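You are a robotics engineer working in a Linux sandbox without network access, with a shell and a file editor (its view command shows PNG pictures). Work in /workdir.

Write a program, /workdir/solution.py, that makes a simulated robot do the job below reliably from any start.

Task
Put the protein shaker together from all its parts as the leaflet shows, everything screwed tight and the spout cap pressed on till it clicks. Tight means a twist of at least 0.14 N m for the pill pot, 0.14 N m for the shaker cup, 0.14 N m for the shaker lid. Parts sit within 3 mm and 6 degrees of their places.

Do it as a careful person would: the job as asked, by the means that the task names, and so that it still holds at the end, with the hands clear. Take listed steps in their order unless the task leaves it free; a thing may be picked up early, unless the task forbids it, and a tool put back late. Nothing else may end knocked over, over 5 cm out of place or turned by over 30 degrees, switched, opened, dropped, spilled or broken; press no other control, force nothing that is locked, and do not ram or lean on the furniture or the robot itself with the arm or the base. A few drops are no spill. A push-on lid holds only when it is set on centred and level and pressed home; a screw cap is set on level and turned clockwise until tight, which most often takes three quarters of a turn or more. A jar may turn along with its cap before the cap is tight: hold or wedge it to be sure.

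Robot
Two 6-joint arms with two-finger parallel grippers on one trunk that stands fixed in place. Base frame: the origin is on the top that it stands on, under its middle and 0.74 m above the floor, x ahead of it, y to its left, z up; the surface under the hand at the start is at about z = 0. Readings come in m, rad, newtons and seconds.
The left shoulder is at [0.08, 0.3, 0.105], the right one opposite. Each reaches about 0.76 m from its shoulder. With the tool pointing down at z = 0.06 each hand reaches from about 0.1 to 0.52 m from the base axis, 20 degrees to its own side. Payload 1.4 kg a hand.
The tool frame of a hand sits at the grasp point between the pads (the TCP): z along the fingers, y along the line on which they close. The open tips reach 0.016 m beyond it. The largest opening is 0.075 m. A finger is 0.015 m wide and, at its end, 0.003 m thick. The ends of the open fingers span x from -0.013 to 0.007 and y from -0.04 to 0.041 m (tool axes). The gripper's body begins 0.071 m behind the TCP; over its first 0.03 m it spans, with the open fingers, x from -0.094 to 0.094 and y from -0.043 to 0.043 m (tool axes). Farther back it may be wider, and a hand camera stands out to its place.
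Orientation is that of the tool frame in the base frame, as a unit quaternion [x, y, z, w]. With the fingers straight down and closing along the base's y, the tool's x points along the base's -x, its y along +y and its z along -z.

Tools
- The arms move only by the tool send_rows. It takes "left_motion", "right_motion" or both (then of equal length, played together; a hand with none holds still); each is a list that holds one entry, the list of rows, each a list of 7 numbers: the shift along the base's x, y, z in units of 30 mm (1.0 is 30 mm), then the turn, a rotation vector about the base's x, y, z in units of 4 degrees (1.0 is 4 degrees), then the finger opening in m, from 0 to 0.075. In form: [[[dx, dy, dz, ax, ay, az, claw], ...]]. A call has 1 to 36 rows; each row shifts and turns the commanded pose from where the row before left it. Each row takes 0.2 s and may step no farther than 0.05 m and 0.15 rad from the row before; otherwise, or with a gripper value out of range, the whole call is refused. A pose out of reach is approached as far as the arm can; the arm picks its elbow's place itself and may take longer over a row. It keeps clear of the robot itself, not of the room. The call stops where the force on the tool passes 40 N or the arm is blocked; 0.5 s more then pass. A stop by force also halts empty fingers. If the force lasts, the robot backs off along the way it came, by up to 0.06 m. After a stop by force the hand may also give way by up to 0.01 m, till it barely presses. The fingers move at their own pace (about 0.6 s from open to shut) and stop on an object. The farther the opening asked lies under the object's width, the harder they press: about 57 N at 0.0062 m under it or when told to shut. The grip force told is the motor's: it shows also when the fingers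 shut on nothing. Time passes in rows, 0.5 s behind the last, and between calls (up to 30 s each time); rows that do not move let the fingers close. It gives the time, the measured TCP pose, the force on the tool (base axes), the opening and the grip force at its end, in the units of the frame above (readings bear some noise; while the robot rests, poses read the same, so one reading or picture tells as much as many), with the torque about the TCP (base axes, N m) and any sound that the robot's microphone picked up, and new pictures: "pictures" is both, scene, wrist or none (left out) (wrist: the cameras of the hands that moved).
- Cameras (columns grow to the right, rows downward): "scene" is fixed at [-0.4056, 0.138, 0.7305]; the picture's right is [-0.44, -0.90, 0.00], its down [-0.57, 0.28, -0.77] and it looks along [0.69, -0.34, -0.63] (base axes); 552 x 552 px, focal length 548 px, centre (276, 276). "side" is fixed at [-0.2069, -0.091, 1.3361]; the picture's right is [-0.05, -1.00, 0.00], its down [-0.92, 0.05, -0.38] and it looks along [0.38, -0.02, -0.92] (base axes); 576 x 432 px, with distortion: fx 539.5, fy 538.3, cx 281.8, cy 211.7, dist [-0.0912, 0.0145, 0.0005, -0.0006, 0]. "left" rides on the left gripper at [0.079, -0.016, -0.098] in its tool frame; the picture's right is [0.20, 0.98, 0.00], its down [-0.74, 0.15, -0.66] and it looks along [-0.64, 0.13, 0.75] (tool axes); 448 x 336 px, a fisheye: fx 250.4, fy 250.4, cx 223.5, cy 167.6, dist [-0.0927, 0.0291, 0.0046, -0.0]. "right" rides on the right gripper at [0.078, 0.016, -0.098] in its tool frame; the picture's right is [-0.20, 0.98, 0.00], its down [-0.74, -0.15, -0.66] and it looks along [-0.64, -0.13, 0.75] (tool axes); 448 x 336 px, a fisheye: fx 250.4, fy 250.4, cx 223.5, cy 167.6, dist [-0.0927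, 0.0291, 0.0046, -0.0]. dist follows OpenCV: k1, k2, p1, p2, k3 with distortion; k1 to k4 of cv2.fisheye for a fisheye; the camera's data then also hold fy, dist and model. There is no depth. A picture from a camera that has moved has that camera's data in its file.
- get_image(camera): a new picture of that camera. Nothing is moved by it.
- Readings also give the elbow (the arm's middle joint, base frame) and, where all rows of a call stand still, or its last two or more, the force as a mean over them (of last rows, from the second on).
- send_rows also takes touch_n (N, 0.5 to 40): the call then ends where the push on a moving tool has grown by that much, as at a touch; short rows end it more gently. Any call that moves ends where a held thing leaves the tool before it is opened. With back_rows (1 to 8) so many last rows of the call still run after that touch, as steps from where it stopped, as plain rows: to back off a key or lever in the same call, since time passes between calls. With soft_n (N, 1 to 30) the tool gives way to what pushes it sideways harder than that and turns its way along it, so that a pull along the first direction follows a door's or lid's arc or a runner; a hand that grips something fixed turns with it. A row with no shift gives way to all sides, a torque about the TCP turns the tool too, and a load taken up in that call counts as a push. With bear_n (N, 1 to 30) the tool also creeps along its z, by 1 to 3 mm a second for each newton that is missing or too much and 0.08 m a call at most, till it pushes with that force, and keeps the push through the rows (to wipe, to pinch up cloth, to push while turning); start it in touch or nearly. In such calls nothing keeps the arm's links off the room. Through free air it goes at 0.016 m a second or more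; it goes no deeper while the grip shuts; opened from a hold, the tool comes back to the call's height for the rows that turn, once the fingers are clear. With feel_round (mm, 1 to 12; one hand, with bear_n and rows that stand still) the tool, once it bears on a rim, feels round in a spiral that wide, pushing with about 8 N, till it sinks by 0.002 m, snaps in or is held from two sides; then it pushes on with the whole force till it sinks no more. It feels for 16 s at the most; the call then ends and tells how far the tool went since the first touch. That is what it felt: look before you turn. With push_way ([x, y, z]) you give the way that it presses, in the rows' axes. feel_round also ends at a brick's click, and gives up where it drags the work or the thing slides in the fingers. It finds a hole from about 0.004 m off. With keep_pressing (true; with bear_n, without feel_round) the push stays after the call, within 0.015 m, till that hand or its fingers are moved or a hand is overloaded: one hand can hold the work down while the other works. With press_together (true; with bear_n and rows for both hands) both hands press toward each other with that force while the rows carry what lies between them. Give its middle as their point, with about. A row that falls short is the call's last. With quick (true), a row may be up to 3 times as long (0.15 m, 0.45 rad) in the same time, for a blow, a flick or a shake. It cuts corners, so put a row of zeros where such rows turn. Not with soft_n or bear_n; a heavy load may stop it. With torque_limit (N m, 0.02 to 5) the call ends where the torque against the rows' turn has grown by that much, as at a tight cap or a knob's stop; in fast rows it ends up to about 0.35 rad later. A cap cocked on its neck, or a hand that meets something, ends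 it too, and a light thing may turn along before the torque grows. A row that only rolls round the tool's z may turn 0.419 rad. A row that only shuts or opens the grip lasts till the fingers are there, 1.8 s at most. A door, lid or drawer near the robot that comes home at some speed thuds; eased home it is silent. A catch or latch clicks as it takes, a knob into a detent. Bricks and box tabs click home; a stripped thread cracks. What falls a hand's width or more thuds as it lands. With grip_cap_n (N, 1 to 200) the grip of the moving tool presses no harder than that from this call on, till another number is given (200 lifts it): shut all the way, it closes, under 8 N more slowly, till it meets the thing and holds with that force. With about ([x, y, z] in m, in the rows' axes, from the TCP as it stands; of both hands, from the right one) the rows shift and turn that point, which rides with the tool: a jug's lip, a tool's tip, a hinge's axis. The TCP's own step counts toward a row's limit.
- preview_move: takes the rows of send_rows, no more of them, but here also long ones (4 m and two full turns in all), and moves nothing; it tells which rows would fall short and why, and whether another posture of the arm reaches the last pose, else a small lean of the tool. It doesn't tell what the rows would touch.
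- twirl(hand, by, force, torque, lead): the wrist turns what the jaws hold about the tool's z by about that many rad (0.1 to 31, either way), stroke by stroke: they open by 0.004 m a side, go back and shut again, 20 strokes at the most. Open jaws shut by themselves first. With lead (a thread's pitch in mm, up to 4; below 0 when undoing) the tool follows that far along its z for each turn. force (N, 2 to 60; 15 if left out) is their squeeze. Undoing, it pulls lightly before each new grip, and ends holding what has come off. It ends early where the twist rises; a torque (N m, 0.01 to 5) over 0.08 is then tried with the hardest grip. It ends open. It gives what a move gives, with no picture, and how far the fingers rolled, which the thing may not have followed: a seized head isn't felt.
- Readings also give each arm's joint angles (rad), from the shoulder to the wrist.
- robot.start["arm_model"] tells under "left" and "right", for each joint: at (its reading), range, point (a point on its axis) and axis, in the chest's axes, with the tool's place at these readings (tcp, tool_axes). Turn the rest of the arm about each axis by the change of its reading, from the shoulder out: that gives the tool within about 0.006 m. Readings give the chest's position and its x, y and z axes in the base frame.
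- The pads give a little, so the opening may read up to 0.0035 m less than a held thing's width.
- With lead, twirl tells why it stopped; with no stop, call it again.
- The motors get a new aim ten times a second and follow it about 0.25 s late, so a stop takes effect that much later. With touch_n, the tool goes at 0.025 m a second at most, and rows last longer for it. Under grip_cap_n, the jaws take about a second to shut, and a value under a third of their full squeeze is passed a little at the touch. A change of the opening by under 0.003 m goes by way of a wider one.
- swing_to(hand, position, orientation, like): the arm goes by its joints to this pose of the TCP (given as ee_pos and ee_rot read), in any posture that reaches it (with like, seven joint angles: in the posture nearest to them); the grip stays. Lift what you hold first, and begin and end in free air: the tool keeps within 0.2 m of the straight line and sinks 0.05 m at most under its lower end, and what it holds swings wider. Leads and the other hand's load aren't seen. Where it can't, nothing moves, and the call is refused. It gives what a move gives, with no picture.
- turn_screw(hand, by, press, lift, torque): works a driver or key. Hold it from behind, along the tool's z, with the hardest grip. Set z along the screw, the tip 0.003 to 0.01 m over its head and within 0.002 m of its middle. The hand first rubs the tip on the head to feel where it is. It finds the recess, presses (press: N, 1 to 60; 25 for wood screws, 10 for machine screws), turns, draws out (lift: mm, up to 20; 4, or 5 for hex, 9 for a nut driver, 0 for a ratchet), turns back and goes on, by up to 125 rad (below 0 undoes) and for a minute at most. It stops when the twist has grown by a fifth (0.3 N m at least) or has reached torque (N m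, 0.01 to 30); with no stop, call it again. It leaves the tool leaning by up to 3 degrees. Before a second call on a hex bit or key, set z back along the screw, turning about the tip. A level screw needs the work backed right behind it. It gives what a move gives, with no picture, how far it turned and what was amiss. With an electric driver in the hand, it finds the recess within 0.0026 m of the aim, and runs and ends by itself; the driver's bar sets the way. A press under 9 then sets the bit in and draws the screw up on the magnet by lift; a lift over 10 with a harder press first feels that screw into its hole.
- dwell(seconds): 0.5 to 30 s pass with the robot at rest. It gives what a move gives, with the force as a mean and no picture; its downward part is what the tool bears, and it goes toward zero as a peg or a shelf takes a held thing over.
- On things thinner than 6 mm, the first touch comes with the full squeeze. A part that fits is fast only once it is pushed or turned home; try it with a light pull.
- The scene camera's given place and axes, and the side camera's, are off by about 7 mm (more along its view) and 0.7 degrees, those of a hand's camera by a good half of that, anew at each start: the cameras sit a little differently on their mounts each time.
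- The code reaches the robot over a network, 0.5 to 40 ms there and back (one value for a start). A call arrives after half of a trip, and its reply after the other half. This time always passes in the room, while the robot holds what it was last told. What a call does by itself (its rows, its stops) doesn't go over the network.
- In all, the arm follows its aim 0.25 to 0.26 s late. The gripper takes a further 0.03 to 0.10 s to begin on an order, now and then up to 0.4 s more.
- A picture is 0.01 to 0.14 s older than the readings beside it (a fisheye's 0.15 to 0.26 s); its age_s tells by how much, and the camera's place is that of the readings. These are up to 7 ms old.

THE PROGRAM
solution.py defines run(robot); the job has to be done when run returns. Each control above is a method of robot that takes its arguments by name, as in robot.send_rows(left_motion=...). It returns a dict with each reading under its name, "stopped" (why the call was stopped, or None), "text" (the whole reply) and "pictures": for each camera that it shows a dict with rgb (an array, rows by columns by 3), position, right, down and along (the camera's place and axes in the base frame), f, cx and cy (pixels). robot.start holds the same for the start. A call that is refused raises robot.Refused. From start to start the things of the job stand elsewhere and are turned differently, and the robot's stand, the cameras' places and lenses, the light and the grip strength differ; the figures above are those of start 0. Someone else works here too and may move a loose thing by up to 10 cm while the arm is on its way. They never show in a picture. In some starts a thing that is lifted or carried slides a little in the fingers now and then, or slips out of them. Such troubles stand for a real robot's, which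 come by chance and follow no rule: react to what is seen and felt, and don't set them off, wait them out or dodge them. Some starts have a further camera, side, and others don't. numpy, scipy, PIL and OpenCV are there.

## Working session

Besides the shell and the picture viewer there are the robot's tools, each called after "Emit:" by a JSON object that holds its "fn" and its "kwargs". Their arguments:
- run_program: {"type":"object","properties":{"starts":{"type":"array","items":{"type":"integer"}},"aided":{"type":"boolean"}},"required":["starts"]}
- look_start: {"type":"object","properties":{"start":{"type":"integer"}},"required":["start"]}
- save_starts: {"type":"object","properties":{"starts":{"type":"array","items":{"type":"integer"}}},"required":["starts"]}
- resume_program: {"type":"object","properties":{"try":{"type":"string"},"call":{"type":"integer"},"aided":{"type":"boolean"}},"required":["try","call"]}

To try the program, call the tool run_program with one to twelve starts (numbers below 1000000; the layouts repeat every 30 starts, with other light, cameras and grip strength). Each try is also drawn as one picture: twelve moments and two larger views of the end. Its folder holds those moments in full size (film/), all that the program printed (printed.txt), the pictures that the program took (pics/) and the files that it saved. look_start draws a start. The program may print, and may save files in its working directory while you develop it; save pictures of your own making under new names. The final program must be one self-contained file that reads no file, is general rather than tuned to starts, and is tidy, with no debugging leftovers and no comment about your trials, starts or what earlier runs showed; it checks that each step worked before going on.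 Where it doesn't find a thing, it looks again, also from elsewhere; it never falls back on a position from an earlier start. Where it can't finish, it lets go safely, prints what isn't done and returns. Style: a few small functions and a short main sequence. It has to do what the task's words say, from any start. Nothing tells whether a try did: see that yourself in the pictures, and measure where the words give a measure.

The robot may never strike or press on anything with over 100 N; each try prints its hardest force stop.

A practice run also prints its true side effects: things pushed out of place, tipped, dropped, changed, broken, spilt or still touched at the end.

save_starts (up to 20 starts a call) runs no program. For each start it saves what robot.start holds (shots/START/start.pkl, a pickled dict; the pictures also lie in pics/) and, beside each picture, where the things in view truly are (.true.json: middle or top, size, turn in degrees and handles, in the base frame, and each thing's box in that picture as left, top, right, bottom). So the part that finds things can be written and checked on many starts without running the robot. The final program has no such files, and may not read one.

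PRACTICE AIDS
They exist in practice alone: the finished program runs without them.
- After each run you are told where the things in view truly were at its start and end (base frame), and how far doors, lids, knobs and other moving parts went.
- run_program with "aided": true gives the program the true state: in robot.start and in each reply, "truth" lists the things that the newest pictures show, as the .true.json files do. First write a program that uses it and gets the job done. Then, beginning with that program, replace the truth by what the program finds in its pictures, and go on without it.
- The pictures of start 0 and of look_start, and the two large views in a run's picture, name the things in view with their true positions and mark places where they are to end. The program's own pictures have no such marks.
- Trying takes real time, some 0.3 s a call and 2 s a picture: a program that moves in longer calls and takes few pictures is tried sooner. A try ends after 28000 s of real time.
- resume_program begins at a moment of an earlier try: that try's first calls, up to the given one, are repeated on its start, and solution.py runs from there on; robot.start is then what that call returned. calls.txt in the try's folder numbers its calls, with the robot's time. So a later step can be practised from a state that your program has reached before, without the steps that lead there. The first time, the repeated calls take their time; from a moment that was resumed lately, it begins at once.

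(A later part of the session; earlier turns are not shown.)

```bash
cd /workdir; cat src/6_bench.py
```

```text
# ---------------------------------------------------------------- what is known of the bench

class Bench:
    """The arms and all that stands round them.

    A Kalman filter keeps the errors of the arms' joints and the places of the parts, from what the hands see."""

    def __init__(self, robot):
        self.robot, self.state = robot, np.r_[ERRORS, ERRORS, np.zeros(2 * len(PARTS))]
        self.doubt = np.diag(np.r_[ERROR_SPREAD, ERROR_SPREAD, np.ones(2 * len(PARTS))]**2)
        self.arms = [Arm(robot, 'left', self.state[:12]), Arm(robot, 'right', self.state[12:24])]
        self.shaker, self.done, self.turned = stack(PARTS[:1]), 1, 0.0
        self.standing, self.traces, self.lifted = {}, {}, None
        self.fixed = [name for name in ('scene', 'side') if name in robot.start['pictures']]
        self.views = [View(robot.start['pictures'][name]) for name in self.fixed]
        self.views += [arm.view(fresh=False) for arm in self.arms]
        self.surroundings = Surroundings(self.views)

    def other(self, arm):
        return self.arms[arm is self.arms[0]]

    @property
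    def lost(self):
        """The parts whose places are not known."""
        known = [*self.standing, *(arm.load for arm in self.arms)]
        return [part for part in (self.shaker, *PARTS[self.done:]) if part not in known]

    @property
    def floor(self):
        """The height that the arms keep above: that of the tallest part that might stand or lie anywhere."""
        return max([0.012] + [min(part.height, 0.06 if part in self.traces else 1) for part in self.lost]) + 0.008

    def slot(self, part):
        return 24 + 2 * (PARTS.index(part) if part in PARTS else 0) + np.arange(2)

    def pose(self, part):
        return shift(*self.state[self.slot(part)]) @ self.standing[part]

    def perched(self, part):
        """Whether a part lies on or in the shaker."""
        return part is not self.shaker and bool(norm((self.pose(part) - self.pose(self.shaker))[:2, 3]) < 0.025)

    def note(self, part, pose, doubt):
        """Takes a part to stand at a pose, and forgets where it stood."""
        k, place = self.slot(part), apply(pose, part.middle)[:2]
        self.doubt[k], self.doubt[:, k], self.traces[part] = 0, 0, ()
        self.state[k], self.doubt[k, k], self.standing[part] = place, doubt**2, shift(*-place) @ pose

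    def lose(self, part):
        """Forgets where a part stands. While it is lost, the arms still keep clear of that place."""
        if part in self.standing:
            self.traces[part] = self.posts(part)
            del self.standing[part]

    def build(self, done, gap=0.0):
        """Takes so many parts to be put together, the last of them a gap over its seat."""
        before, self.shaker, self.done = self.shaker, stack(PARTS[:done], gap), done
        self.standing[self.shaker] = self.standing.pop(before)
        self.standing.pop(PARTS[done - 1], None)

    def sensitivity(self, view, part, point):
        """How the place and the lean that a hand's camera sees of a part depend on the state."""
        arm, q = view.arm, view.arm.place(view)
        H, J, base = np.zeros((5, len(self.state))), arm.jacobian(q, point)[:5], np.eye(5)
        base[:3, 3:] = np.cross(np.eye(3)[:2], point - arm.base[:3, 3]).T
        H[:, 12 * self.arms.index(arm) + np.arange(12)] = -np.c_[J, J @ sag(q), base]
        H[[X, Y], self.slot(part)] = 1
        return H

    def learn(self, view, part, seen):
        """Takes in a sighting of a part on the table. Gives what is left of the miss, or None if it cannot be one."""
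        rest = turn(Z, heading(seen.pose) - heading(self.standing[part])) @ self.standing[part]
        pose = shift(*self.state[self.slot(part)]) @ rest
        point, expected = (apply(T, np.array([0, 0, seen.height])) for T in (seen.pose, pose))
        H, ray = self.sensitivity(view, part, point), np.r_[seen.ray, 0, 0]
        miss = np.r_[point - expected, np.cross(pose[:3, Z], seen.pose[:3, Z])[:2]]
        noise = seen.doubt + np.outer(ray, ray) * 0.012**2 + np.diag([(0.0045 * norm(ray))**2] * 3 + [0.015**2] * 2)
        weights = inv(H @ self.doubt @ H.T + noise)
        if miss @ weights @ miss > 25:
            return None
        gain = self.doubt @ H.T @ weights
        self.state += gain @ miss
        self.doubt -= gain @ H @ self.doubt
        self.standing[part] = rest
        left = (noise @ weights @ miss)[:3]
        return left - seen.ray * (left @ seen.ray) / (seen.ray @ seen.ray)

    def hiding(self, but):
        """The shapes that may hide things in a picture."""
        return [(self.surroundings.boards, self.surroundings.leaflet)] + [
            (part.shape, self.pose(part)) for part in self.standing if part not in but]

    def measure(self, view, near=0.4, strict=0.35):
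        """Measures the parts that a hand's picture shows where they are thought to be. Gives what learn gave for each."""
        seen = {}
        self.doubt[range(24), range(24)] += (0.01 * np.tile(ERROR_SPREAD, 2))**2
        for part in sorted(self.standing, key=lambda p: norm(self.pose(p)[:3, 3] - view.eye)):
            pose = self.pose(part)
            H = self.sensitivity(view, part, pose[:3, 3])[:3]
            if norm(apply(pose, part.corners) - view.eye, axis=1).min() < near:
                spread = 0.004 + 2 * np.sqrt(np.trace(H @ self.doubt @ H.T))
                others = self.hiding([part])
                sighting = fit_part(view, part, pose, min(spread, 0.03), others, 0.05)
                colour = max(contrast(view, part, sighting.pose, others), tint(view, part, sighting.pose, others))
                note_score(part, sighting.score, colour)
                if sighting.score > max(strict - 0.25 * colour, 0.19) and norm(sighting.ray) > 0.09:
                    seen[part] = self.learn(view, part, sighting)
        view.arm.place(view)
        return {part: left for part, left in seen.items() if left is not None}

    def map_table(self, view):
        """Marks the table as bare where a hand's picture shows it so, and round the parts."""
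        bare = (seen_from_above(view, 'green', 0) > 0.5) & (norm(MAP - view.eye, axis=-1) < 0.6)
        for part in self.standing:
            bare |= norm(MAP - self.pose(part)[:3, 3], axis=-1) < part.reach + 0.03
        self.surroundings.mark_bare(bare)

    def room(self, arm, q, *args, **options):
        """How far the arm keeps from everything, from the stops of its joints and from its full stretch."""
        read = q - arm.error(q)
        slack, bend = np.minimum(read - LOWEST, HIGHEST - read).min(-1) - 0.06, q[..., 2] - 0.24
        return np.fmin(self.gaps(arm, q, *args, **options).min(-1), np.minimum(0.15 * slack, 0.065 * bend**2 - 0.004))

    def gaps(self, arm, q, opening=OPEN, skip=(), floor=-0.004, other=None):
        """How far each ball of the arm keeps from everything at the angles q; -1 where they are NaN."""
        valid = ~np.isnan(q).any(-1)
        centres, radii = arm.balls(q[valid], opening, skip)
        posts = np.array([(0.06, 0.3 * arm.side, 0.062, 0.15), (0.06, -0.3 * arm.side, 0.062, 0.15), (-0.01, 0, 0.07, 0.7)]
                         + [post for part in self.standing if part not in skip for post in self.posts(part)]
                         + [post for part in self.lost if part not in skip for post in self.traces.get(part, ())])
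        aside = np.hypot(centres[..., X, None] - posts[:, X], centres[..., Y, None] - posts[:, Y]) - posts[:, 2]
        above = centres[..., Z, None] - posts[:, 3]
        gaps = np.where(np.minimum(aside, above) > 0, np.hypot(aside, above), np.maximum(aside, above))
        own = norm(centres[:, :, None] - centres[:, None, :3], axis=-1) - [0.06, 0.04, 0.04]
        gaps[..., 0] = np.minimum(gaps[..., 0], own.min(-1))
        gaps[:, :8, 0] = 1
        gaps[:, WRIST, 0] = np.minimum(gaps[:, WRIST, 0], norm(centres[:, WRIST, :2] - arm.base[:2, 3], axis=1))
        over = radii + (centres[..., Z] - radii - floor) * np.where(np.arange(len(radii)) < BODY, 1, 4)
        over[:, :3] = 1
        gaps = np.minimum.reduce([gaps.min(-1), over, self.surroundings.distance(centres)])
        partner = self.other(arm)
        places, sizes = partner.balls(*((partner.q, partner.read('width')) if other is None else (other, 0.058)), skip)
        apart = (cdist(centres.reshape(-1, 3), places) - sizes - shyness(sizes)).min(1).reshape(gaps.shape)
        gaps = np.minimum(gaps, apart - shyness(radii))
        for place in arm.shunned:
            gaps = np.minimum(gaps, radii + 0.1 * norm((q[valid] - place) * LEVERS, axis=1)[:, None] - 0.015)
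        gaps[:, 0] = 1
        every = np.full(valid.shape + radii.shape, -1.0)
        every[valid] = gaps - radii
        return every

    def posts(self, part):
        """Upright cylinders (x, y, radius, height) that cover a part; the shaker's also cover the next part if it is lost."""
        cover, pose = cover_of(part), self.pose(part)
        top = apply(pose, part.corners)[:, Z].max()
        if part is self.shaker:
            top += sum(other.height for other in PARTS[self.done:][:1] if other in self.lost)
        return np.unique(np.c_[apply(pose, cover[:, :3])[:, :2], cover[:, 3], np.full(len(cover), top)].round(4), axis=0)


def shyness(radii):
    """How much further the robot wants balls of its two arms apart; the fingers may come close."""
    return 0.009 * ramp(radii, 0.013, 0.02)


# ---------------------------------------------------------------- getting about

def carry(arm, foot, side):
    """The pose of the tool, with a given heading, that has the load upright with its foot at a point."""
    return shift(*np.transpose(foot)) @ turn(Z, side - heading(inv(arm.held))) @ inv(arm.held)


def stations(arm):
    """Angles of the arm with the hand well above the table."""
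    bearing, reach, z, tilt, swing = grid(np.arange(-100, 101, 20) * DEG, [0.16, 0.24, 0.32, 0.4], [0.15, 0.24, 0.33],
                                          np.array([0, 20, 45]) * DEG, np.array([-60, 0, 60]) * DEG).T
    q = arm.solve(shift(*arm.base[:2, 3], z) @ turn(Z, bearing) @ shift(reach) @ turn(Z, swing) @ turn(Y, np.pi - tilt))
    return q[~np.isnan(q).any(1)]


class Pathfinder:
    """Finds ways for an arm that keep a margin from everything, or near their ends as much as there is at these.

    With level, the load stays upright."""

    def __init__(self, bench, arm, goal, margin, level):
        self.bench, self.arm, self.ends, self.margin, self.level = bench, arm, np.array([arm.q, goal]), margin, level
        self.at_ends = self.gaps(self.ends)

    def gaps(self, q):
        arm = self.arm
        return self.bench.gaps(arm, q, max(arm.opening, arm.read('width')), floor=self.bench.floor)

    def steadied(self, q):
        """The angles near q that have the load as upright as the joints let it be; NaN if that is not enough."""
        if not self.level:
            return q
        arm, tool = self.arm, chain(q, self.arm.base)[-1]
        level = angles(carry(arm, (tool @ arm.held)[:, :3, 3], heading(tool)), arm.base)
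        q = np.clip(np.where(np.isnan(level), q, level), LOWEST + 0.04 + arm.error(q), HIGHEST - 0.04 + arm.error(q))
        return np.where(keeps_upright(arm, q)[:, None], q, np.nan)

    def walk(self, a, b):
        return self.steadied(np.linspace(a, b, int(np.abs(a - b).max() / 0.06) + 2))

    def check(self, q):
        """Whether the arm may be at each of some angles, and how much room it has there."""
        gaps, gone = self.gaps(q), cdist(np.nan_to_num(q) * LEVERS, self.ends * LEVERS)[..., None]
        least = np.minimum(self.margin, (self.at_ends + 1.6 * self.margin * gone).min(1)) - 0.003
        return (gaps >= least).all(1), gaps.min(1)

    def toll(self, a, b):
        allowed, room = self.check(self.walk(a, b))
        return 1 + 4 * np.exp(-room / 0.02).mean() if allowed.all() else np.inf

    def cheapest(self, nodes):
        """The best way from the first node to the second. Tolls are worked out only for legs that seem to pay."""
        cost, known = cdist(nodes * LEVERS, nodes * LEVERS) + 0.1, set()
        while True:
            total, before = dijkstra(cost, indices=1, return_predecessors=True)
            if np.isinf(total[0]):
                return None
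            way = [0]
            while way[-1] != 1:
                way.append(before[way[-1]])
            legs = list(zip(way, way[1:]))
            if known.issuperset(legs):
                return np.vstack([self.walk(nodes[a], nodes[b]) for a, b in legs])
            for a, b in set(legs) - known:
                cost[a, b] = cost[b, a] = cost[a, b] * self.toll(nodes[a], nodes[b])
                known |= {(a, b), (b, a)}

    def explore(self):
        """Grows a tree of ways from each end at random, and gives the nodes that join them if they meet."""
        chance, trees = np.random.default_rng(0), [[[end]] for end in self.ends]
        for k in range(1500):
            aim = trees[k % 2][chance.integers(len(trees[k % 2]))][-1] + chance.normal(size=6) * chance.uniform(0.1, 1)
            aim, met = np.clip(aim, LOWEST + 0.12, HIGHEST - 0.12), []
            for tree in (trees[k % 2], trees[1 - k % 2]):
                way = tree[np.argmin(norm((np.array([way[-1] for way in tree]) - aim) * LEVERS, axis=1))]
                q = self.walk(way[-1], aim)
                free = np.cumprod(self.check(q)[0]).sum()
                if free < 2:
                    break
                aim = q[free - 1]
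                tree.append(way + [aim])
                met += tree[-1][1:]
                if free == len(q) and tree is not trees[k % 2]:
                    return np.array(met)
        return np.zeros((0, 6))

    def route(self):
        """Closely spaced angles from where the arm is to the goal, or None."""
        arm, ends = self.arm, self.ends
        raised = arm.solve(shift(z=np.array([0.04, 0.08, 0.12]))[:, None] @ chain(ends, arm.base)[-1]).reshape(-1, 6)
        free = self.steadied(stations(arm))
        free = free[np.argsort(cdist(free, ends).sum(1))]
        free = free[self.gaps(free).min(1) > 0.025]
        nodes = np.vstack([ends, raised[self.check(raised)[0]], free[:20], free[20::12]])
        way = self.cheapest(nodes)
        return self.cheapest(np.vstack([nodes, self.explore()])) if way is None else way


def keeps_upright(arm, q):
    return (chain(q, arm.base)[-1] @ arm.held)[..., Z, Z] > np.cos(10 * DEG)


def move(bench, arm, goal):
    """Takes an arm to some angles: on a wide way with its load upright if there is one, else on a narrow one."""
    if np.abs(goal - arm.q).max() < 0.02:
        return
    level = bool(arm.load) and keeps_upright(arm, np.array([arm.q, goal])).all()
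    filled = arm.load is bench.shaker and bench.done > 1
    for margin, level in dict.fromkeys([(0.012, level), (0.012, level and filled), (0.004, level and filled)]):
        finder = Pathfinder(bench, arm, goal, margin, level)
        way = finder.route() if finder.at_ends[1].min() > -0.02 else None
        note_route(finder, way)
        if way is not None:
            arm.follow(way, pace=0.35 if filled or margin < 0.01 else 0.8, rest=2)
            arm.aim = arm.reading
            return
    arm.shunned.append(goal)
    raise NoWay(f'no free way for the {arm.name} arm')


def travel(bench, arm, pose):
    goal = arm.solve(pose)
    if np.isnan(goal).any():
        raise NoWay(f'the {arm.name} arm cannot reach')
    move(bench, arm, goal)


def resting_place(bench, arm):
    """Angles at which the arm is folded up, clear of things and out of the other's way."""
    bearing, reach, z, tilt = grid(np.arange(-90, 91, 10) * DEG, [0.15, 0.19], [0.24, 0.3, 0.36], [35 * DEG, 50 * DEG]).T
    poses = shift(*arm.base[:2, 3], z) @ turn(Z, bearing) @ shift(reach) @ turn(Y, np.pi - tilt)
    q, away = arm.solve(poses), np.minimum(arm.side * poses[:, Y, 3], 0.35)
    return q[np.argmax(np.minimum(bench.room(arm, q), 0.04) + 0.15 * away - 0.01 * np.abs(bearing) - 0.02 * z)]


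def park(bench, arm):
    arm.rest = resting_place(bench, arm)
    move(bench, arm, arm.rest)


# ---------------------------------------------------------------- looking for the parts

def claims_of(bench, part, views, others, rests):
    """The likeliest places of a part, each weighed by how well all the pictures bear it out: (weight, place, pose)."""
    found = [candidate for view in views for rest in rests
             for candidate in candidates(view, part, rest, others, bench.surroundings.in_front)]
    claims = []
    for like, pose in sorted(found, key=lambda candidate: -candidate[0]):
        place = apply(pose, part.middle)[:2]
        if like > 0.06 and len(claims) < 3 and all(norm(place - claim[1]) > 0.04 for claim in claims):
            near = [view for view in views if not view.fisheye or norm(view.eye[:2] - place) < 0.45]
            claims.append((like**2 + sum(likeness(view, part, pose, 0.02, others)[0]**2 for view in near), place, pose))
    return claims


def identify(bench, parts, views, fallen=False):
    """Notes each part where the pictures show it best; of two parts that claim one place, the likelier."""
    taken = [apply(bench.pose(part), part.middle)[:2] for part in bench.standing if part not in parts]
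    claims = [(*claim, part) for part in parts
              for claim in claims_of(bench, part, views, bench.hiding(parts), part.rests if fallen else part.rests[:1])]
    missing = set(parts)
    for weight, place, pose, part in sorted(claims, key=lambda claim: -claim[0]):
        note_claim(part, weight, place)
        if part in missing and weight > 0.04 and all(norm(place - other) > 0.04 for other in taken):
            bench.note(part, pose, 0.02)
            missing.remove(part)
            taken.append(place)


def look_round(bench, arm, points, count, been):
    """Takes pictures of points on the table from several sides, the least seen first."""
    views, weights = [], np.ones(len(points))
    for _ in range(count):
        q = stations(arm)
        room = bench.room(arm, q, floor=bench.floor)
        q = q[room > min(0.03, room.max() - 0.005)]
        x, y, z = np.moveaxis(apply(inv(chain(q, arm.base)[-1] @ arm.mount), points), -1, 0)
        shown = (np.abs(x) < z) & (-0.65 * z < y) & (y < np.where(np.abs(x) < 0.15 * z, 0.4, -0.1) * z)
        worth = shown * ramp(np.sqrt(x**2 + y**2 + z**2), 0.6, 0.25)
        k = np.argmax(np.sqrt(worth @ weights + 0.01) * np.minimum(cdist(q, been + [arm.q]).min(1), 1.5))
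        been.append(q[k])
        weights *= 1 - 0.6 * worth[k]
        with suppress(NoWay):
            move(bench, arm, q[k])
        views.append(arm.view())
    park(bench, arm)
    return views


def search(bench, parts, count, fallen=False):
    """Finds parts and measures their places, looking from further places while one is missing. Gives the pictures."""
    middle = grid(np.arange(0.15, 0.5, 0.15), [-0.15, 0.15], [0.0])
    anywhere = np.array([p for p in MAP[::20, ::20].reshape(-1, 3) if bench.surroundings.in_front(p)])
    been, views = {arm: [] for arm in bench.arms}, []
    for attempt in range(3):
        for arm in bench.arms:
            park(bench, arm)
        views += [View(bench.robot.get_image(camera=name)['pictures'][name]) for name in bench.fixed]
        identify(bench, parts, views, fallen)
        points = [bench.pose(part)[:3, 3] for part in parts if part in bench.standing]
        points = np.vstack(points + [anywhere if attempt or len(points) < len(parts) else middle[:len(points) - 1]])
        close = [view for arm in bench.arms for view in look_round(bench, arm, points, count + attempt, been[arm])]
        views += close
        identify(bench, parts, views, fallen)
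        seen = set().union(*(bench.measure(view) for view in close))
        for view in close:
            view.arm.place(view)
            bench.map_table(view)
        parts = [part for part in parts if part not in seen]
        if not parts:
            break
    if not set(parts) <= set(bench.standing):
        raise Trouble('cannot find the ' + ' or the '.join(part.name for part in parts))
    return views


def survey(bench, _):
    """Finds everything, and with that the errors of the arms."""
    parts = [bench.shaker] + PARTS[1:]
    identify(bench, parts, bench.views)
    for arm in bench.arms:
        bench.map_table(*look_round(bench, arm, grid([0.05, 0.15], arm.side * np.array([0.48, 0.56]), [0.0]), 1, []))
    bench.surroundings.review(search(bench, parts, 6))
```

```bash
cd /workdir; head -c 29000 src/7_task.py
```

```text
# ---------------------------------------------------------------- choosing how to do a step

Pick = namedtuple('Pick', 'room arm grip tilt side')
Twist = namedtuple('Twist', 'room holder hold tilt stroke')
SQUEEZE, ENOUGH, AMPLE = -0.008, 0.003, 0.02
HOVER = 0.02

# For each screwed part: where one hand may hold the shaker (height in mm, tilt), the other's grip on the part, and its tilts.
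HOLDS = {PILL_POT: ([(22, -40)], Grip(37.3, 49), (62, 70, -45, -55)),
         CUP: ([(54, -57)], Grip(132, 58), (30, 45, 60)),
         LID: ([(95, 75), (112, 85), (100, -65)], LID.grip, (35, 47, 60))}


def rise(part):
    """How far above its grip the open hand is clear of a part."""
    return max(part.height - part.grip.z + 0.025, 0.045)


def bearing_of(arm, pose):
    return np.arctan2(*(pose - arm.base)[[Y, X], 3])


def wrapped(angle):
    return np.angle(np.exp(1j * angle))


def roomiest(arm, poses, rooms):
    """Which of some poses of the hand has room and points the most nearly away from the shoulder."""
    return np.argmax(np.minimum(rooms, AMPLE) - 0.003 * np.abs(wrapped(heading(poses) - bearing_of(arm, poses[0]))))


def room_from_above(bench, arm, poses, grip, skip, height):
    """The room that the hand has at poses of a grip, and on its way down to them."""
    q = arm.solve(np.stack([poses, shift(z=height) @ poses]))
    return bench.room(arm, q, grip.gape, skip, other=bench.other(arm).rest).min(0)


def best_pick(bench, arm, part, grip, tilt):
    poses = bench.pose(part) @ grip.poses(tilt)
    rooms = room_from_above(bench, arm, poses, grip, [part] + [bench.shaker] * bench.perched(part), rise(part))
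    k = roomiest(arm, poses, np.where(np.abs(poses[:, Z, Y]) < 0.1, rooms, -1))
    return Pick(rooms[k], arm, grip, tilt, grip.sides[k])


def seat_of(bench, part):
    return bench.pose(bench.shaker)[:3, 3] + [0, 0, part.seat]


def clearance(bench, part):
    """How far over its seat a part is carried."""
    return bench.shaker.height + HOVER - part.seat


def seat_rooms(bench, arm, part, hand):
    """Poses of a hand, given in a part's frame, as it holds the part on the shaker, and the room at each."""
    poses = shift(*seat_of(bench, part)) @ turn(Z, ROUND) @ hand
    return poses, room_from_above(bench, arm, poses, part.grip, [part, bench.shaker], clearance(bench, part))


def drawn_back(pose):
    return pose @ shift(z=-0.06)


def best_twist(bench, part):
    """How one hand had best hold the shaker while the other screws a part on: the longer the stroke the better."""
    def rooms_at(arm, poses, gape, other):
        return bench.room(arm, arm.solve(np.stack([poses, drawn_back(poses)])), gape, [part, bench.shaker], other=other).min(0)

    (ways, grip, tilts), foot = HOLDS[part], shift(*seat_of(bench, POWDER_POT))
    holds = np.concatenate([Grip(z, 58).poses(tilt * DEG) @ shift(z=-0.004) for z, tilt in ways])
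    options = [(-1, Twist(-1, None, None, 0, None))]
    for holder, turner in (bench.arms, bench.arms[::-1]):
        holding = rooms_at(holder, foot @ holds, OPEN, turner.rest)
        for k in np.flatnonzero(holding > min(holding.max(), ENOUGH) - 0.001) if holding.max() > -1 else ():
            sides = heading(holds[k]) + np.arange(0, 360, 10) * DEG
            grips = shift(*seat_of(bench, part)) @ np.stack([grip.poses(tilt * DEG, sides) for tilt in tilts])
            rooms = np.minimum(rooms_at(turner, grips, grip.width + 0.012, holder.solve(foot @ holds[k])), holding[k])
            for steps in range(1, 12):
                rooms = np.minimum(rooms, np.roll(rooms, 1, 1))
                i, j = np.unravel_index(rooms.argmax(), rooms.shape)
                twist = Twist(rooms[i, j], holder, holds[k], tilts[i] * DEG, sides[j] - np.array([0, steps * 10 * DEG]))
                options += [(min(twist.room, 0.012) + 0.003 * np.log(steps), twist)] * (steps > 3)
    return max(options, key=lambda option: option[0])[1]


def plan(bench, part):
    """The pick that leaves the most room for bringing a part to the shaker, and the room there is at the shaker."""
    picks, at_shaker = [Pick(-1, None, None, 0, 0)], -1
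    twisting = best_twist(bench, part).room if part in HOLDS else 1
    for arm in bench.arms:
        for tilt in part.tilts:
            seating = seat_rooms(bench, arm, part, part.grip.poses(tilt, 0))[1].max()
            if seating > -1:
                pick = best_pick(bench, arm, part, part.grip, tilt)
                picks.append(pick._replace(room=min(seating, pick.room, AMPLE) - 0.004 * abs(tilt - part.tilts[0])))
                at_shaker = max(at_shaker, seating)
    best = max(picks, key=lambda pick: pick.room)
    return best._replace(room=min(best.room, twisting)), min(at_shaker, twisting)


@contextmanager
def supposing(bench):
    """Whatever is noted in this block is forgotten at its end."""
    kept = bench.shaker, bench.done, bench.standing, bench.state.copy(), bench.doubt.copy()
    bench.standing = dict(bench.standing)
    try:
        yield
    finally:
        bench.shaker, bench.done, bench.standing, bench.state[:], bench.doubt = kept


def site_worth(bench):
    """How well the steps that are left could be done with the shaker where it is."""
    worth = 0.0
    with supposing(bench):
        for part in PARTS[bench.done:]:
            best, at_shaker = plan(bench, part)
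            if at_shaker < -0.03:
                return -1
            worth += 3 * min(at_shaker, 0.012) + 0.5 * max(best.room, -0.01) - 0.02 * (best.room < ENOUGH)
            bench.build(bench.done + 1)
    return worth


def free_spots(bench, part, rest):
    """Places on the bare table with room for a part and the fingers round it."""
    spots = grid(np.arange(0.12, 0.5, 0.035), np.arange(-0.42, 0.43, 0.035), [0.0])
    posts = np.vstack([bench.posts(other) for other in bench.standing if other is not part] + [[0, 0, 0.05, 0]])
    clear = np.minimum(bench.surroundings.distance(spots + [0, 0, 0.02]), (cdist(spots[:, :2], posts[:, :2]) - posts[:, 2]).min(1))
    return spots[clear > norm(apply(rest, part.corners)[:, :2], axis=1).max() + 0.025]


def best_spot(bench, arm, part, hand, worth, lean=0.0):
    """The worth of the best place for a part that an arm holds, its hand given in the part's frame, and the part's pose there.

    A lean is about the line on which the fingers close, and such that they point down more."""
    rest = part.resting(min(turn(Y, np.array([-lean, lean])) @ turn(Z, -heading(hand)), key=lambda T: (T @ hand)[Z, Z]))
    places = shift(*free_spots(bench, part, rest).T)[:, None] @ turn(Z, ROUND) @ rest
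    options, turns = [(-1, None)], np.array([0] if part.round and lean < 90 * DEG else [0, -6, 6, 12])
    for poses, rooms in zip(places, room_from_above(bench, arm, places @ hand, part.waist, [part], rise(part))):
        for k in (roomiest(arm, poses @ hand, rooms) + turns) % len(ROUND):
            if rooms[k] > ENOUGH:
                with supposing(bench):
                    bench.note(part, poses[k], 0.01)
                    options.append((worth(bench) + 0.1 * min(rooms[k] - AMPLE, 0), poses[k]))
    return max(options, key=lambda option: option[0])


def landing(bench, arm, part, hand, lean):
    """Where to set a part down with a lean: handy to the shaker, or if it is laid down, to be gripped from its top."""
    def worth(b):
        if lean < 90 * DEG:
            return -0.02 * abs(norm((b.pose(part) - b.pose(b.shaker))[:2, 3]) - 0.16)
        return min(max(best_pick(b, arm, part, part.waist, tilt * DEG).room for tilt in (-55, 48)), AMPLE)

    return best_spot(bench, arm, part, hand, worth, lean)[1]


# ---------------------------------------------------------------- looking closely

def sight_load(bench, arm, trust=0.0):
    """Measures how the load sits in the hand, and gives the picture. Its distance counts in full only if it has slid."""
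    view, part = arm.view(), arm.load
    pose = arm.pose @ arm.held
    seen = fit(view, part.shape, pose, 0.006, bench.hiding([]), lean=0.03)
    if seen.score < 0.4:
        sunk = [fit(view, part.shape, shift(z=-drop) @ pose, 0.008, bench.hiding([]), lean=0.08)
                for drop in np.arange(0.004, part.height - part.grip.z + 0.012, 0.008)]
        seen = max([seen] + sunk, key=lambda other: other.score - 0.08 * (other is not seen))
    if seen.score < 0.22:
        note_load(arm, seen, None, None, None, None)
        return view
    point, change = np.array([0, 0, seen.height]), inv(pose) @ seen.pose
    moved = apply(seen.pose, point) - apply(pose, point)
    along = seen.ray * (moved @ seen.ray) / (seen.ray @ seen.ray)
    slid = norm(moved - along) > 0.0025 or change[Z, Z] < np.cos(4 * DEG)
    pose = seen.pose if slid else shift(*(moved - (1 - trust) * along)) @ pose @ turn(Z, heading(change))
    note_load(arm, seen, moved - along, along, change, slid)
    arm.held = inv(arm.pose) @ pose
    return view


def look_at(bench, arm, part):
    """The pose of a part as an arm has to aim at it, by a close look. Unless it is seen or held, it is lost."""
    bench.doubt[bench.slot(part), bench.slot(part)] += 0.002**2
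    left = bench.measure(arm.view(), near=0.25, strict=0.2).get(part, np.zeros(3) if bench.other(arm).opening == 0 else None)
    note_look(arm, part, left)
    if left is None:
        bench.lose(part)
        raise Trouble(f'the {part.name} is not where it was')
    return shift(*left) @ bench.pose(part)


def point_seen(seen, height):
    """A point on the axis of a thing that was seen, and how unsure it is."""
    lever = height - seen.height
    J = np.c_[np.eye(3), [0, -lever, 0], [lever, 0, 0]]
    doubt = J @ seen.doubt @ J.T + np.outer(seen.ray, seen.ray) * 0.03**2 + np.eye(3) * (0.002 * norm(seen.ray))**2
    return apply(seen.pose, np.array([0, 0, height])), doubt


def off_seat(bench, part, pose, seat, views):
    """How far a part is off its seat, and how unsure that is, from the pictures that show it and the shaker.

    The pose and the seat are first guesses."""
    guess, others, below = pose[:3, 3] - seat, bench.hiding([bench.shaker, part]), bench.shaker.shape
    level, weight, total = part.seat + guess[Z], np.eye(3) / 0.03**2, np.zeros(3)
    both = Shape(np.vstack([below.tubes, part.shape.tubes[part.shape.tubes[:, 4] == 0] + [0, 0, level, level, 0]]))
    for view in views:
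        where = fit(view, both, bench.pose(bench.shaker), 0.01, others, lean=0.02).pose
        there = frame(apply(where, np.array([0, 0, level])), pose[:3, :3])
        shaker = fit(view, below, where, 0.004, others + [(part.shape, there)], lean=0.015, firm=part is CUP)
        seen = fit(view, part.shape, there, 0.005, others + [(below, shaker.pose)], lean=0.02, firm=part is CUP)
        if min(shaker.score, seen.score) > 0.2:
            (axis, doubt), (foot, more) = point_seen(shaker, level), point_seen(seen, 0)
            weight, total = weight + inv(doubt + more), total + inv(doubt + more) @ (foot - axis - guess * [1, 1, 0])
            note_eye(view, shaker, seen, foot - axis + [0, 0, guess[Z]])
    if not total.any():
        raise Trouble(f'the {part.name} is not seen at the shaker')
    return guess + inv(weight) @ total, inv(weight)


def watch(bench, eye, part, point, unsure, tilts=(15, 30, 42, 55)):
    """Puts a hand where its camera sees a point of a part across a direction, and tells whether it could.

    It looks from a new side if it can, and keeps clear of the other hand, also once that has lowered its load."""
    arm = bench.other(eye)
    side, tilt, far = grid(ROUND, np.array(tilts) * DEG, [0.19, 0.23, 0.28, 0.35, 0.45]).T
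    cameras = turn(Z, side) @ turn(Y, np.pi - tilt) @ frame(np.zeros(3), eye.mount[:3, :3]) @ shift(z=-far)
    q, rays = eye.solve(shift(*point) @ cameras @ inv(eye.mount)), cameras[:, :3, Z]
    lowest = arm.solve(shift(z=-clearance(bench, arm.load or bench.shaker) * bool(arm.load)) @ arm.pose)
    room = np.minimum(*(bench.room(eye, q, floor=bench.floor - 0.01, other=other)
                        for other in (arm.q, np.where(np.isnan(lowest), arm.q, lowest))))
    centres, radii = arm.balls(arm.q, arm.read('width'), [arm.load])
    centres = centres - point - [0, 0, HOVER - 0.003]
    along = np.clip(rays @ centres.T, -far[:, None], 0)
    clear = (norm(centres - along[..., None] * rays[:, None], axis=-1) - radii).min(1)
    for shape, pose in bench.hiding([part]):
        clear[shape.hides(apply(inv(pose), point - far[:, None] * rays), apply(inv(pose), point), -0.015)] = -1
    worth = norm(np.cross(rays, unsure / norm(unsure)), axis=1) / far * ramp(clear, -0.015, 0.015) + 0.1
    worth *= ramp(room, 0.008, 0.025) * np.exp(-0.2 * norm(np.nan_to_num(q - eye.q) * LEVERS, axis=1))
    for ray in eye.rays:
        worth *= 0.5 + 0.5 * ramp(norm(rays - ray, axis=1), 0, 0.5)
    eye.opening = OPEN
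    for k in np.argsort(-worth)[:np.count_nonzero(worth)][:12:4]:
        note('watch', np.degrees([side[k], tilt[k]]), far[k], 'worth %.1f room %.3f clear %.3f' % (worth[k], room[k], clear[k]))
        with suppress(NoWay):
            move(bench, eye, q[k])
            eye.rays.append(rays[k])
            return True
    return False


def inspect(bench, part, point):
    """Pictures of a point of a part from close by and from three sides."""
    views = []
    for eye in sorted(bench.arms, key=lambda arm: norm(point - arm.base[:3, 3])):
        rays = [point - eye.base[:3, 3]]
        while len(views) < 3 and watch(bench, eye, part, point, np.sum(rays, 0), (-25, -10, 5, 20, 35, 50)):
            views.append(eye.view())
            rays = [point - view.eye for view in views]
        park(bench, eye)
    if not views:
        raise Trouble(f'the {part.name} cannot be looked at closely')
    return views


def recognise(bench, part):
    """Looks closely at a part that may have fallen, and notes it as resting in the way that explains the pictures best."""
    def evidence(pose):
        return sum(max(explained(view, part.shape, fit(view, part.shape, pose, 0.008, others, 0.03).pose, others), 0)
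                   for view in views)

    middle, others = apply(bench.pose(part), part.middle), bench.hiding([part])
    views = inspect(bench, part, middle)
    poses = [likeness(view, part, shift(*middle[:2]) @ rest, 0.025, others)[1] for view in views for rest in part.rests]
    note_rests(part, poses, evidence)
    bench.note(part, max(poses, key=evidence), 0.01)
    if not any([part in bench.measure(view) for view in views]):
        bench.lose(part)
        raise Trouble(f'the {part.name} is not where it seemed to be')


def sits_right(bench, part, pose, views):
    """Whether pictures show a part, which is at about a pose, level and in line on its seat or thread; and its pose."""
    seat = seat_of(bench, part)
    off, doubt = off_seat(bench, part, pose, seat, views)
    trace(f'seated sd {np.sqrt(np.diag(doubt)) * 1e3}', bench.arms[0], part, off)
    miss = np.r_[off[:2], max(off[Z] - THREAD * (part in HOLDS), 0)]
    leeway = np.diag([0.003, 0.003, 0.004 + 0.1 * (bench.shaker.height - part.seat)])**2
    right = miss @ inv(9 * doubt + leeway) @ miss < 1.5 and pose[Z, Z] > np.cos(10 * DEG)
    return right, frame(seat + off, pose[:3, :3])


def look_on_shaker(bench, part):
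    """Tells whether a lost part is on the shaker. Unless it is home there, it is noted so as to be picked up again."""
    rim = bench.shaker.height - part.seat
    views = inspect(bench, bench.shaker, seat_of(bench, part) + [0, 0, rim])
    for view in views:
        bench.measure(view)
    others, levels = bench.hiding([]), []
    for z in (0, rim):
        fits = [fit_part(view, part, shift(*seat_of(bench, part) + [0, 0, z]), 0.012, others, 0.12) for view in views]
        likes = [seen.score * tint(view, part, seen.pose, others)**2 for view, seen in zip(views, fits)]
        levels.append((np.mean(likes), fits[np.argmax(likes)].pose))
        note('on shaker', 100 * np.array(likes), (levels[-1][1][:3, 3] - seat_of(bench, part)) * 1e3, 'lean %.0f' % np.degrees(np.arccos(min(levels[-1][1][Z, Z], 1))))
    like, pose = max(levels, key=lambda level: level[0])
    if like < 0.06:
        return False
    right, pose = sits_right(bench, part, pose, views)
    if not right or part is CAP and not any(arm.snapped for arm in bench.arms):
        bench.note(part, pose, 0.004)
    return True


# ---------------------------------------------------------------- handling

def close_on(arm, part, grip, force=200, wider=0.0025):
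    arm.grip(0, force)
    if not max(grip.width - 0.005, 0.0015) < arm.read('width') < grip.width + wider:
        raise Trouble(f'the fingers missed the {part.name}')


def pick(bench, part, choice):
    """Brings the open hand over a part and looks. Lifts the part if it is as it was thought to be, and tells whether."""
    arm, grip, height = choice.arm, choice.grip, rise(part)
    before = bench.pose(part) @ grip.poses(choice.tilt, choice.side)
    park(bench, bench.other(arm))
    arm.opening = grip.gape - 0.011 * (bench.perched(part) and grip.width < 0.02)
    travel(bench, arm, shift(z=height) @ before)
    pose = look_at(bench, arm, part)
    hand = min(pose @ grip.poses(choice.tilt), key=lambda T: norm(difference(before, T)[3:]))
    if norm(difference(before, hand) / np.repeat([0.012, 10 * DEG], 3), np.inf) > 1:
        note('elsewhere', part.name)
        return False
    arm.glide(shift(z=height - 0.012) @ hand, rest=0)
    arm.home_in(hand, pace=0.4)
    bench.lose(part)
    close_on(arm, part, grip)
    bench.lifted, arm.load, arm.held, arm.span = part, part, inv(arm.pose) @ pose, arm.read('width')
    arm.glide(shift(z=height) @ hand, pace=0.4)
    sight_load(bench, arm, trust=0.3)
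    return True


def let_go(arm, height, gap=0.014):
    arm.load = None
    arm.grip(arm.read('width') + gap)
    arm.glide(shift(z=height) @ arm.target, pace=0.4)


def set_down(bench, arm, place):
    """Sets the load down in a pose on the table."""
    part = arm.load
    travel(bench, arm, shift(z=rise(part)) @ place @ inv(arm.held))
    sight_load(bench, arm)
    arm.glide(shift(z=0.007) @ place @ inv(arm.held), pace=0.4, rest=0)
    arm.glide(shift(z=-0.001) @ place @ inv(arm.held), pace=0.1)
    pose = arm.pose @ arm.held
    bench.note(part, shift(*pose[:2, 3]) @ turn(Z, heading(pose)) if pose[Z, Z] > 0.5 else place, 0.003)
    let_go(arm, rise(part))


def any_picks(bench, part):
    """Each arm's handiest pick of a part that is just to be moved, the better one first."""
    def merit(choice):
        return min(choice.room, 0.012) - 0.005 * abs(choice.tilt) - 0.004 * (choice.tilt < 0) - 0.004 * (choice.grip in part.spares)

    grips, tilts = dict.fromkeys([part.grip, part.waist, *part.spares]), np.array([0, 15, 30, 45, 55, 75, -15, -30]) * DEG
    choices = [max((best_pick(bench, arm, part, grip, tilt) for grip in grips for tilt in tilts), key=merit) for arm in bench.arms]
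    return sorted(choices, key=lambda c: (-min(c.room, ENOUGH), norm((bench.pose(part) - c.arm.base)[:2, 3])))


def relocate(bench, part, worth, gain, least_room=0.0):
    """Moves a part, with whichever arm can, to the spot that is worth the most. Tells whether there is a better one."""
    least = worth(bench) + gain
    for choice in any_picks(bench, part):
        if choice.room > least_room:
            value, place = best_spot(bench, choice.arm, part, choice.grip.poses(choice.tilt, choice.side), worth)
            note('relocate', part.name, choice.arm.name, least, value)
            if value > least:
                if pick(bench, part, choice):
                    set_down(bench, choice.arm, place)
                    bench.measure(choice.arm.view(), near=0.25)
                return True
    return False


def make_room(bench, part, room):
    """Moves what leaves more room for a part's step: a thing in the way, else the part, else the shaker. Tells if it could."""
    def room_without(other):
        with supposing(bench):
            del bench.standing[other]
            return room(bench)

    def away(other):
        return lambda b: min(room(b), 0.012) + 0.02 * min(norm((b.pose(other) - b.pose(b.shaker))[:2, 3]), 0.25)

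    now, loose = room(bench), part in bench.standing
    rooms = {other: room_without(other) for other in bench.standing if other not in (part, bench.shaker)}
    in_way = [other for other in sorted(rooms, key=rooms.get, reverse=True) if rooms[other] > now]
    clearing, least_room = [other for other in in_way if rooms[other] > ENOUGH], np.clip(now + 0.002, SQUEEZE, 0)
    for other in clearing + [part] * loose + in_way[len(clearing):]:
        if relocate(bench, other, away(other), 0.006 if other is part else 0.002, least_room):
            return True
    return (loose and now < -ENOUGH and not bench.perched(part)
            and relocate(bench, bench.shaker, lambda b: site_worth(b) if room(b) > 0 else -1, 0.002, least_room))


def with_room(bench, part, planner, enough):
    """A planner's choice for a part's step, after things have been moved if it has not enough room."""
    for _ in range(5):
        choice = planner(bench)
        if choice.room >= enough or not make_room(bench, part, lambda b: planner(b).room):
            break
    if choice.room < SQUEEZE:
        bench.lose(part)
        raise Trouble(f'there is no room to work on the {part.name}')
    return choice


def fetch(bench, part):
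    """Picks a part up with an arm that can bring it to the shaker, and gives the arm."""
    for _ in range(4):
        choice = with_room(bench, part, lambda b: plan(b, part)[0], ENOUGH)
        if pick(bench, part, choice):
            return choice.arm
    raise Trouble(f'the {part.name} cannot be fetched')


def turn_up(bench, part):
    """Grips a fallen part from as near its top as can be, and sets it down as upright as can be."""
    tilts = np.arange(30, 181, 6)[:, None] * [DEG, -DEG]
    choices = [best_pick(bench, arm, part, part.waist, tilt) for tilt in tilts.ravel() for arm in bench.arms]
    least = min(max(choice.room for choice in choices), 2 * ENOUGH) - 1e-6
    choices = [choice for choice in choices if choice.room > max(least, SQUEEZE)][:5]
    for lean in (*part.leans, 90 * DEG):
        for choice in choices:
            place = landing(bench, choice.arm, part, part.waist.poses(choice.tilt, choice.side), lean)
            if place is not None:
                note('turn up', part.name, choice.arm.name, 'tilt %.0f lean %.0f room %.0f' % (choice.tilt / DEG, lean / DEG, choice.room * 1e3))
                if pick(bench, part, choice):
                    set_down(bench, choice.arm, place)
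                return
    raise Trouble(f'the fallen {part.name} cannot be gripped')


def stand_up(bench, part):
    for _ in range(6):
        recognise(bench, part)
        if bench.pose(part)[Z, Z] > 0.9:
            return
        turn_up(bench, part)
    bench.lose(part)
    raise Trouble(f'the {part.name} cannot be stood up')


def find_again(bench, parts):
    """Finds parts on the table, and stands those up that have fallen over."""
    search(bench, parts, 2, fallen=True)
    for part in parts:
        if part is bench.lifted or bench.pose(part)[Z, Z] < 0.9:
            stand_up(bench, part)


def take_hold(bench, arm, hand, grip, force):
    """Grips the shaker from the side, going by a close look at it. The hand is given against the shaker's foot."""
    arm.opening = grip.gape
    travel(bench, arm, drawn_back(shift(*seat_of(bench, POWDER_POT)) @ hand))
    pose = shift(*look_at(bench, arm, bench.shaker)[:3, 3]) @ hand
    arm.glide(drawn_back(pose), rest=0)
    arm.home_in(pose)
    arm.grip(0, 6)
    close_on(arm, bench.shaker, grip, force, 0.012)
    trace('hold', arm, POWDER_POT, np.zeros(3))


def back_off(arm):
    arm.grip(arm.read('width') + 0.018)
    arm.glide(drawn_back(arm.target), pace=0.4)


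# ---------------------------------------------------------------- the steps

PITCH, THREAD = 0.003, 0.0045
HOLDING, TIGHT = 25, 0.3

# How far over its seat the lowering of a part ends: on its thread, on the spout, or just short of the floor.
SET_AT = {SCOOP: 0.001, PILL_POT: THREAD, CUP: THREAD, LID: THREAD, CAP: 0.002}


def measure_seat(bench, arm, seat):
    """How far the load is off its seat, and how unsure that is, by the cameras of both hands."""
    views = sight_load(bench, arm), bench.other(arm).view()
    arm.blot(views[1])
    off, doubt = off_seat(bench, arm.load, arm.pose @ arm.held, seat, views)
    trace(f'sd {np.sqrt(np.diag(doubt)) * 1e3}', arm, arm.load, off)
    return off, doubt


def line_up(bench, arm, side, rim):
    """Brings the load in line with the shaker and just over its rim. Gives the seat as that arm has to aim at it."""
    seat, doubt = seat_of(bench, arm.load), np.eye(3) * 0.003**2
    for height in (0.016, 0.008, 0.003, 0.003, 0.003, 0.003):
        arm.home_in(carry(arm, seat + [0, 0, rim + height], side))
        off, noise = measure_seat(bench, arm, seat)
        gain = doubt @ inv(doubt + noise)
        step = gain @ ((arm.pose @ arm.held)[:3, 3] - off - seat)
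        seat, doubt = seat + step, doubt - gain @ doubt + np.eye(3) * 0.0004**2
        if norm(doubt[:2, :2], 2) > 0.0012**2 and height > 0.005:
            watch(bench, bench.other(arm), bench.shaker, seat + [0, 0, rim], np.linalg.eigh(doubt)[1][:, -1])
        elif height < 0.005 and norm(step[:2]) < 0.0005:
            break
    return seat


def dip(bench, arm, side, seat, level):
    """Lowers the load till it is seen at a level under the rim. Gives the seat as seen then, or None if the load catches."""
    for _ in range(3):
        arm.home_in(carry(arm, seat + [0, 0, level], side), (1, 1, 0), pace=0.1)
        seen, pose = measure_seat(bench, arm, seat)[0][Z], arm.pose @ arm.held
        if pose[Z, Z] > np.cos(4 * DEG) and seen < level + 0.0025:
            return seat
        if pose[Z, Z] < np.cos(4 * DEG) or pose[Z, 3] - seat[Z] > level + 0.003:
            break
        seat = np.r_[seat[:2], pose[Z, 3] - seen]
    return None


def lower(bench, arm, side, height):
    """Lines the load up and lowers it to a height over its seat; again if it is seen to catch on the rim."""
    rim = bench.shaker.height - arm.load.seat
    mouth = seat_of(bench, arm.load) + [0, 0, rim]
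    for _ in range(3):
        watch(bench, bench.other(arm), bench.shaker, mouth, mouth - (arm.pose @ arm.mount)[:3, 3])
        seat = line_up(bench, arm, side, rim)
        arm.home_in(carry(arm, seat + [0, 0, rim + 0.001], side), (1, 1, 0), pace=0.1)
        seat = dip(bench, arm, side, seat, max(rim - 0.005, height))
        if seat is not None:
            arm.home_in(carry(arm, seat + [0, 0, height], side), (1, 1, 0), pace=0.1)
            trace('lowered', arm, arm.load, np.array([0, 0, height]))
            return seat
        arm.glide(shift(z=HOVER) @ arm.target, pace=0.3)
    raise Trouble(f'the {arm.load.name} does not go on')


def press_home(arm, pose):
    """Bears down harder and harder till the load is heard to snap on."""
    for push in (6, 11, 16, 21, 27, 34):
        arm.glide(pose, pace=0.15, push=push)
        trace(f'push {push}', arm, arm.load, np.zeros(3))
        if arm.snapped:
            break
    arm.glide(pose, pace=0.15)


def bring(bench, part):
    """Fetches a part and lays it in or on the shaker; presses it home if it is the cap. Makes sure that it sits right."""
    arm = fetch(bench, part)
    poses, rooms = seat_rooms(bench, arm, part, inv(arm.held))
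    side = heading(poses[roomiest(arm, poses, rooms)])
    over = carry(arm, seat_of(bench, part) + [0, 0, clearance(bench, part)], side)
    with suppress(NoWay):
        travel(bench, arm, shift(z=part.height - part.grip.z) @ over)
        sight_load(bench, arm)
    travel(bench, arm, carry(arm, seat_of(bench, part) + [0, 0, clearance(bench, part)], side))
    arm.snapped = False
    seat = lower(bench, arm, side, SET_AT.get(part, 0))
    if part is CAP:
        press_home(arm, carry(arm, seat, side))
    pose = shift(*seat_of(bench, part) + [0, 0, THREAD * (part in HOLDS)]) @ turn(Z, heading(arm.pose @ arm.held))
    let_go(arm, clearance(bench, part), {SCOOP: 0.005, DIVIDER: 0.008, GRID: 0.008}.get(part, 0.014))
    if part is CAP and not arm.snapped:
        raise Trouble('the cap does not click')
    if not sits_right(bench, part, pose, [eye.view() for eye in bench.arms])[0]:
        raise Trouble(f'the {part.name} does not seem to sit right')


def put_on(bench, part):
    """Adds a part to the shaker. One that is not noted as standing anywhere has been found on its seat already."""
    if part in bench.standing:
        bring(bench, part)
    bench.build(bench.done + 1, THREAD * (part in HOLDS))
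    bench.turned = 0.0


def stroke(arm, grip, seat, twist, turned):
    """Turns the load of a hand clockwise and down its thread till the twist rises, and tells how far it went."""
    first, last = twist.stroke
    sides = np.linspace(first, last, 30)
    path = shift(z=on_thread(turned + first - sides)) @ seat @ grip.pose
```

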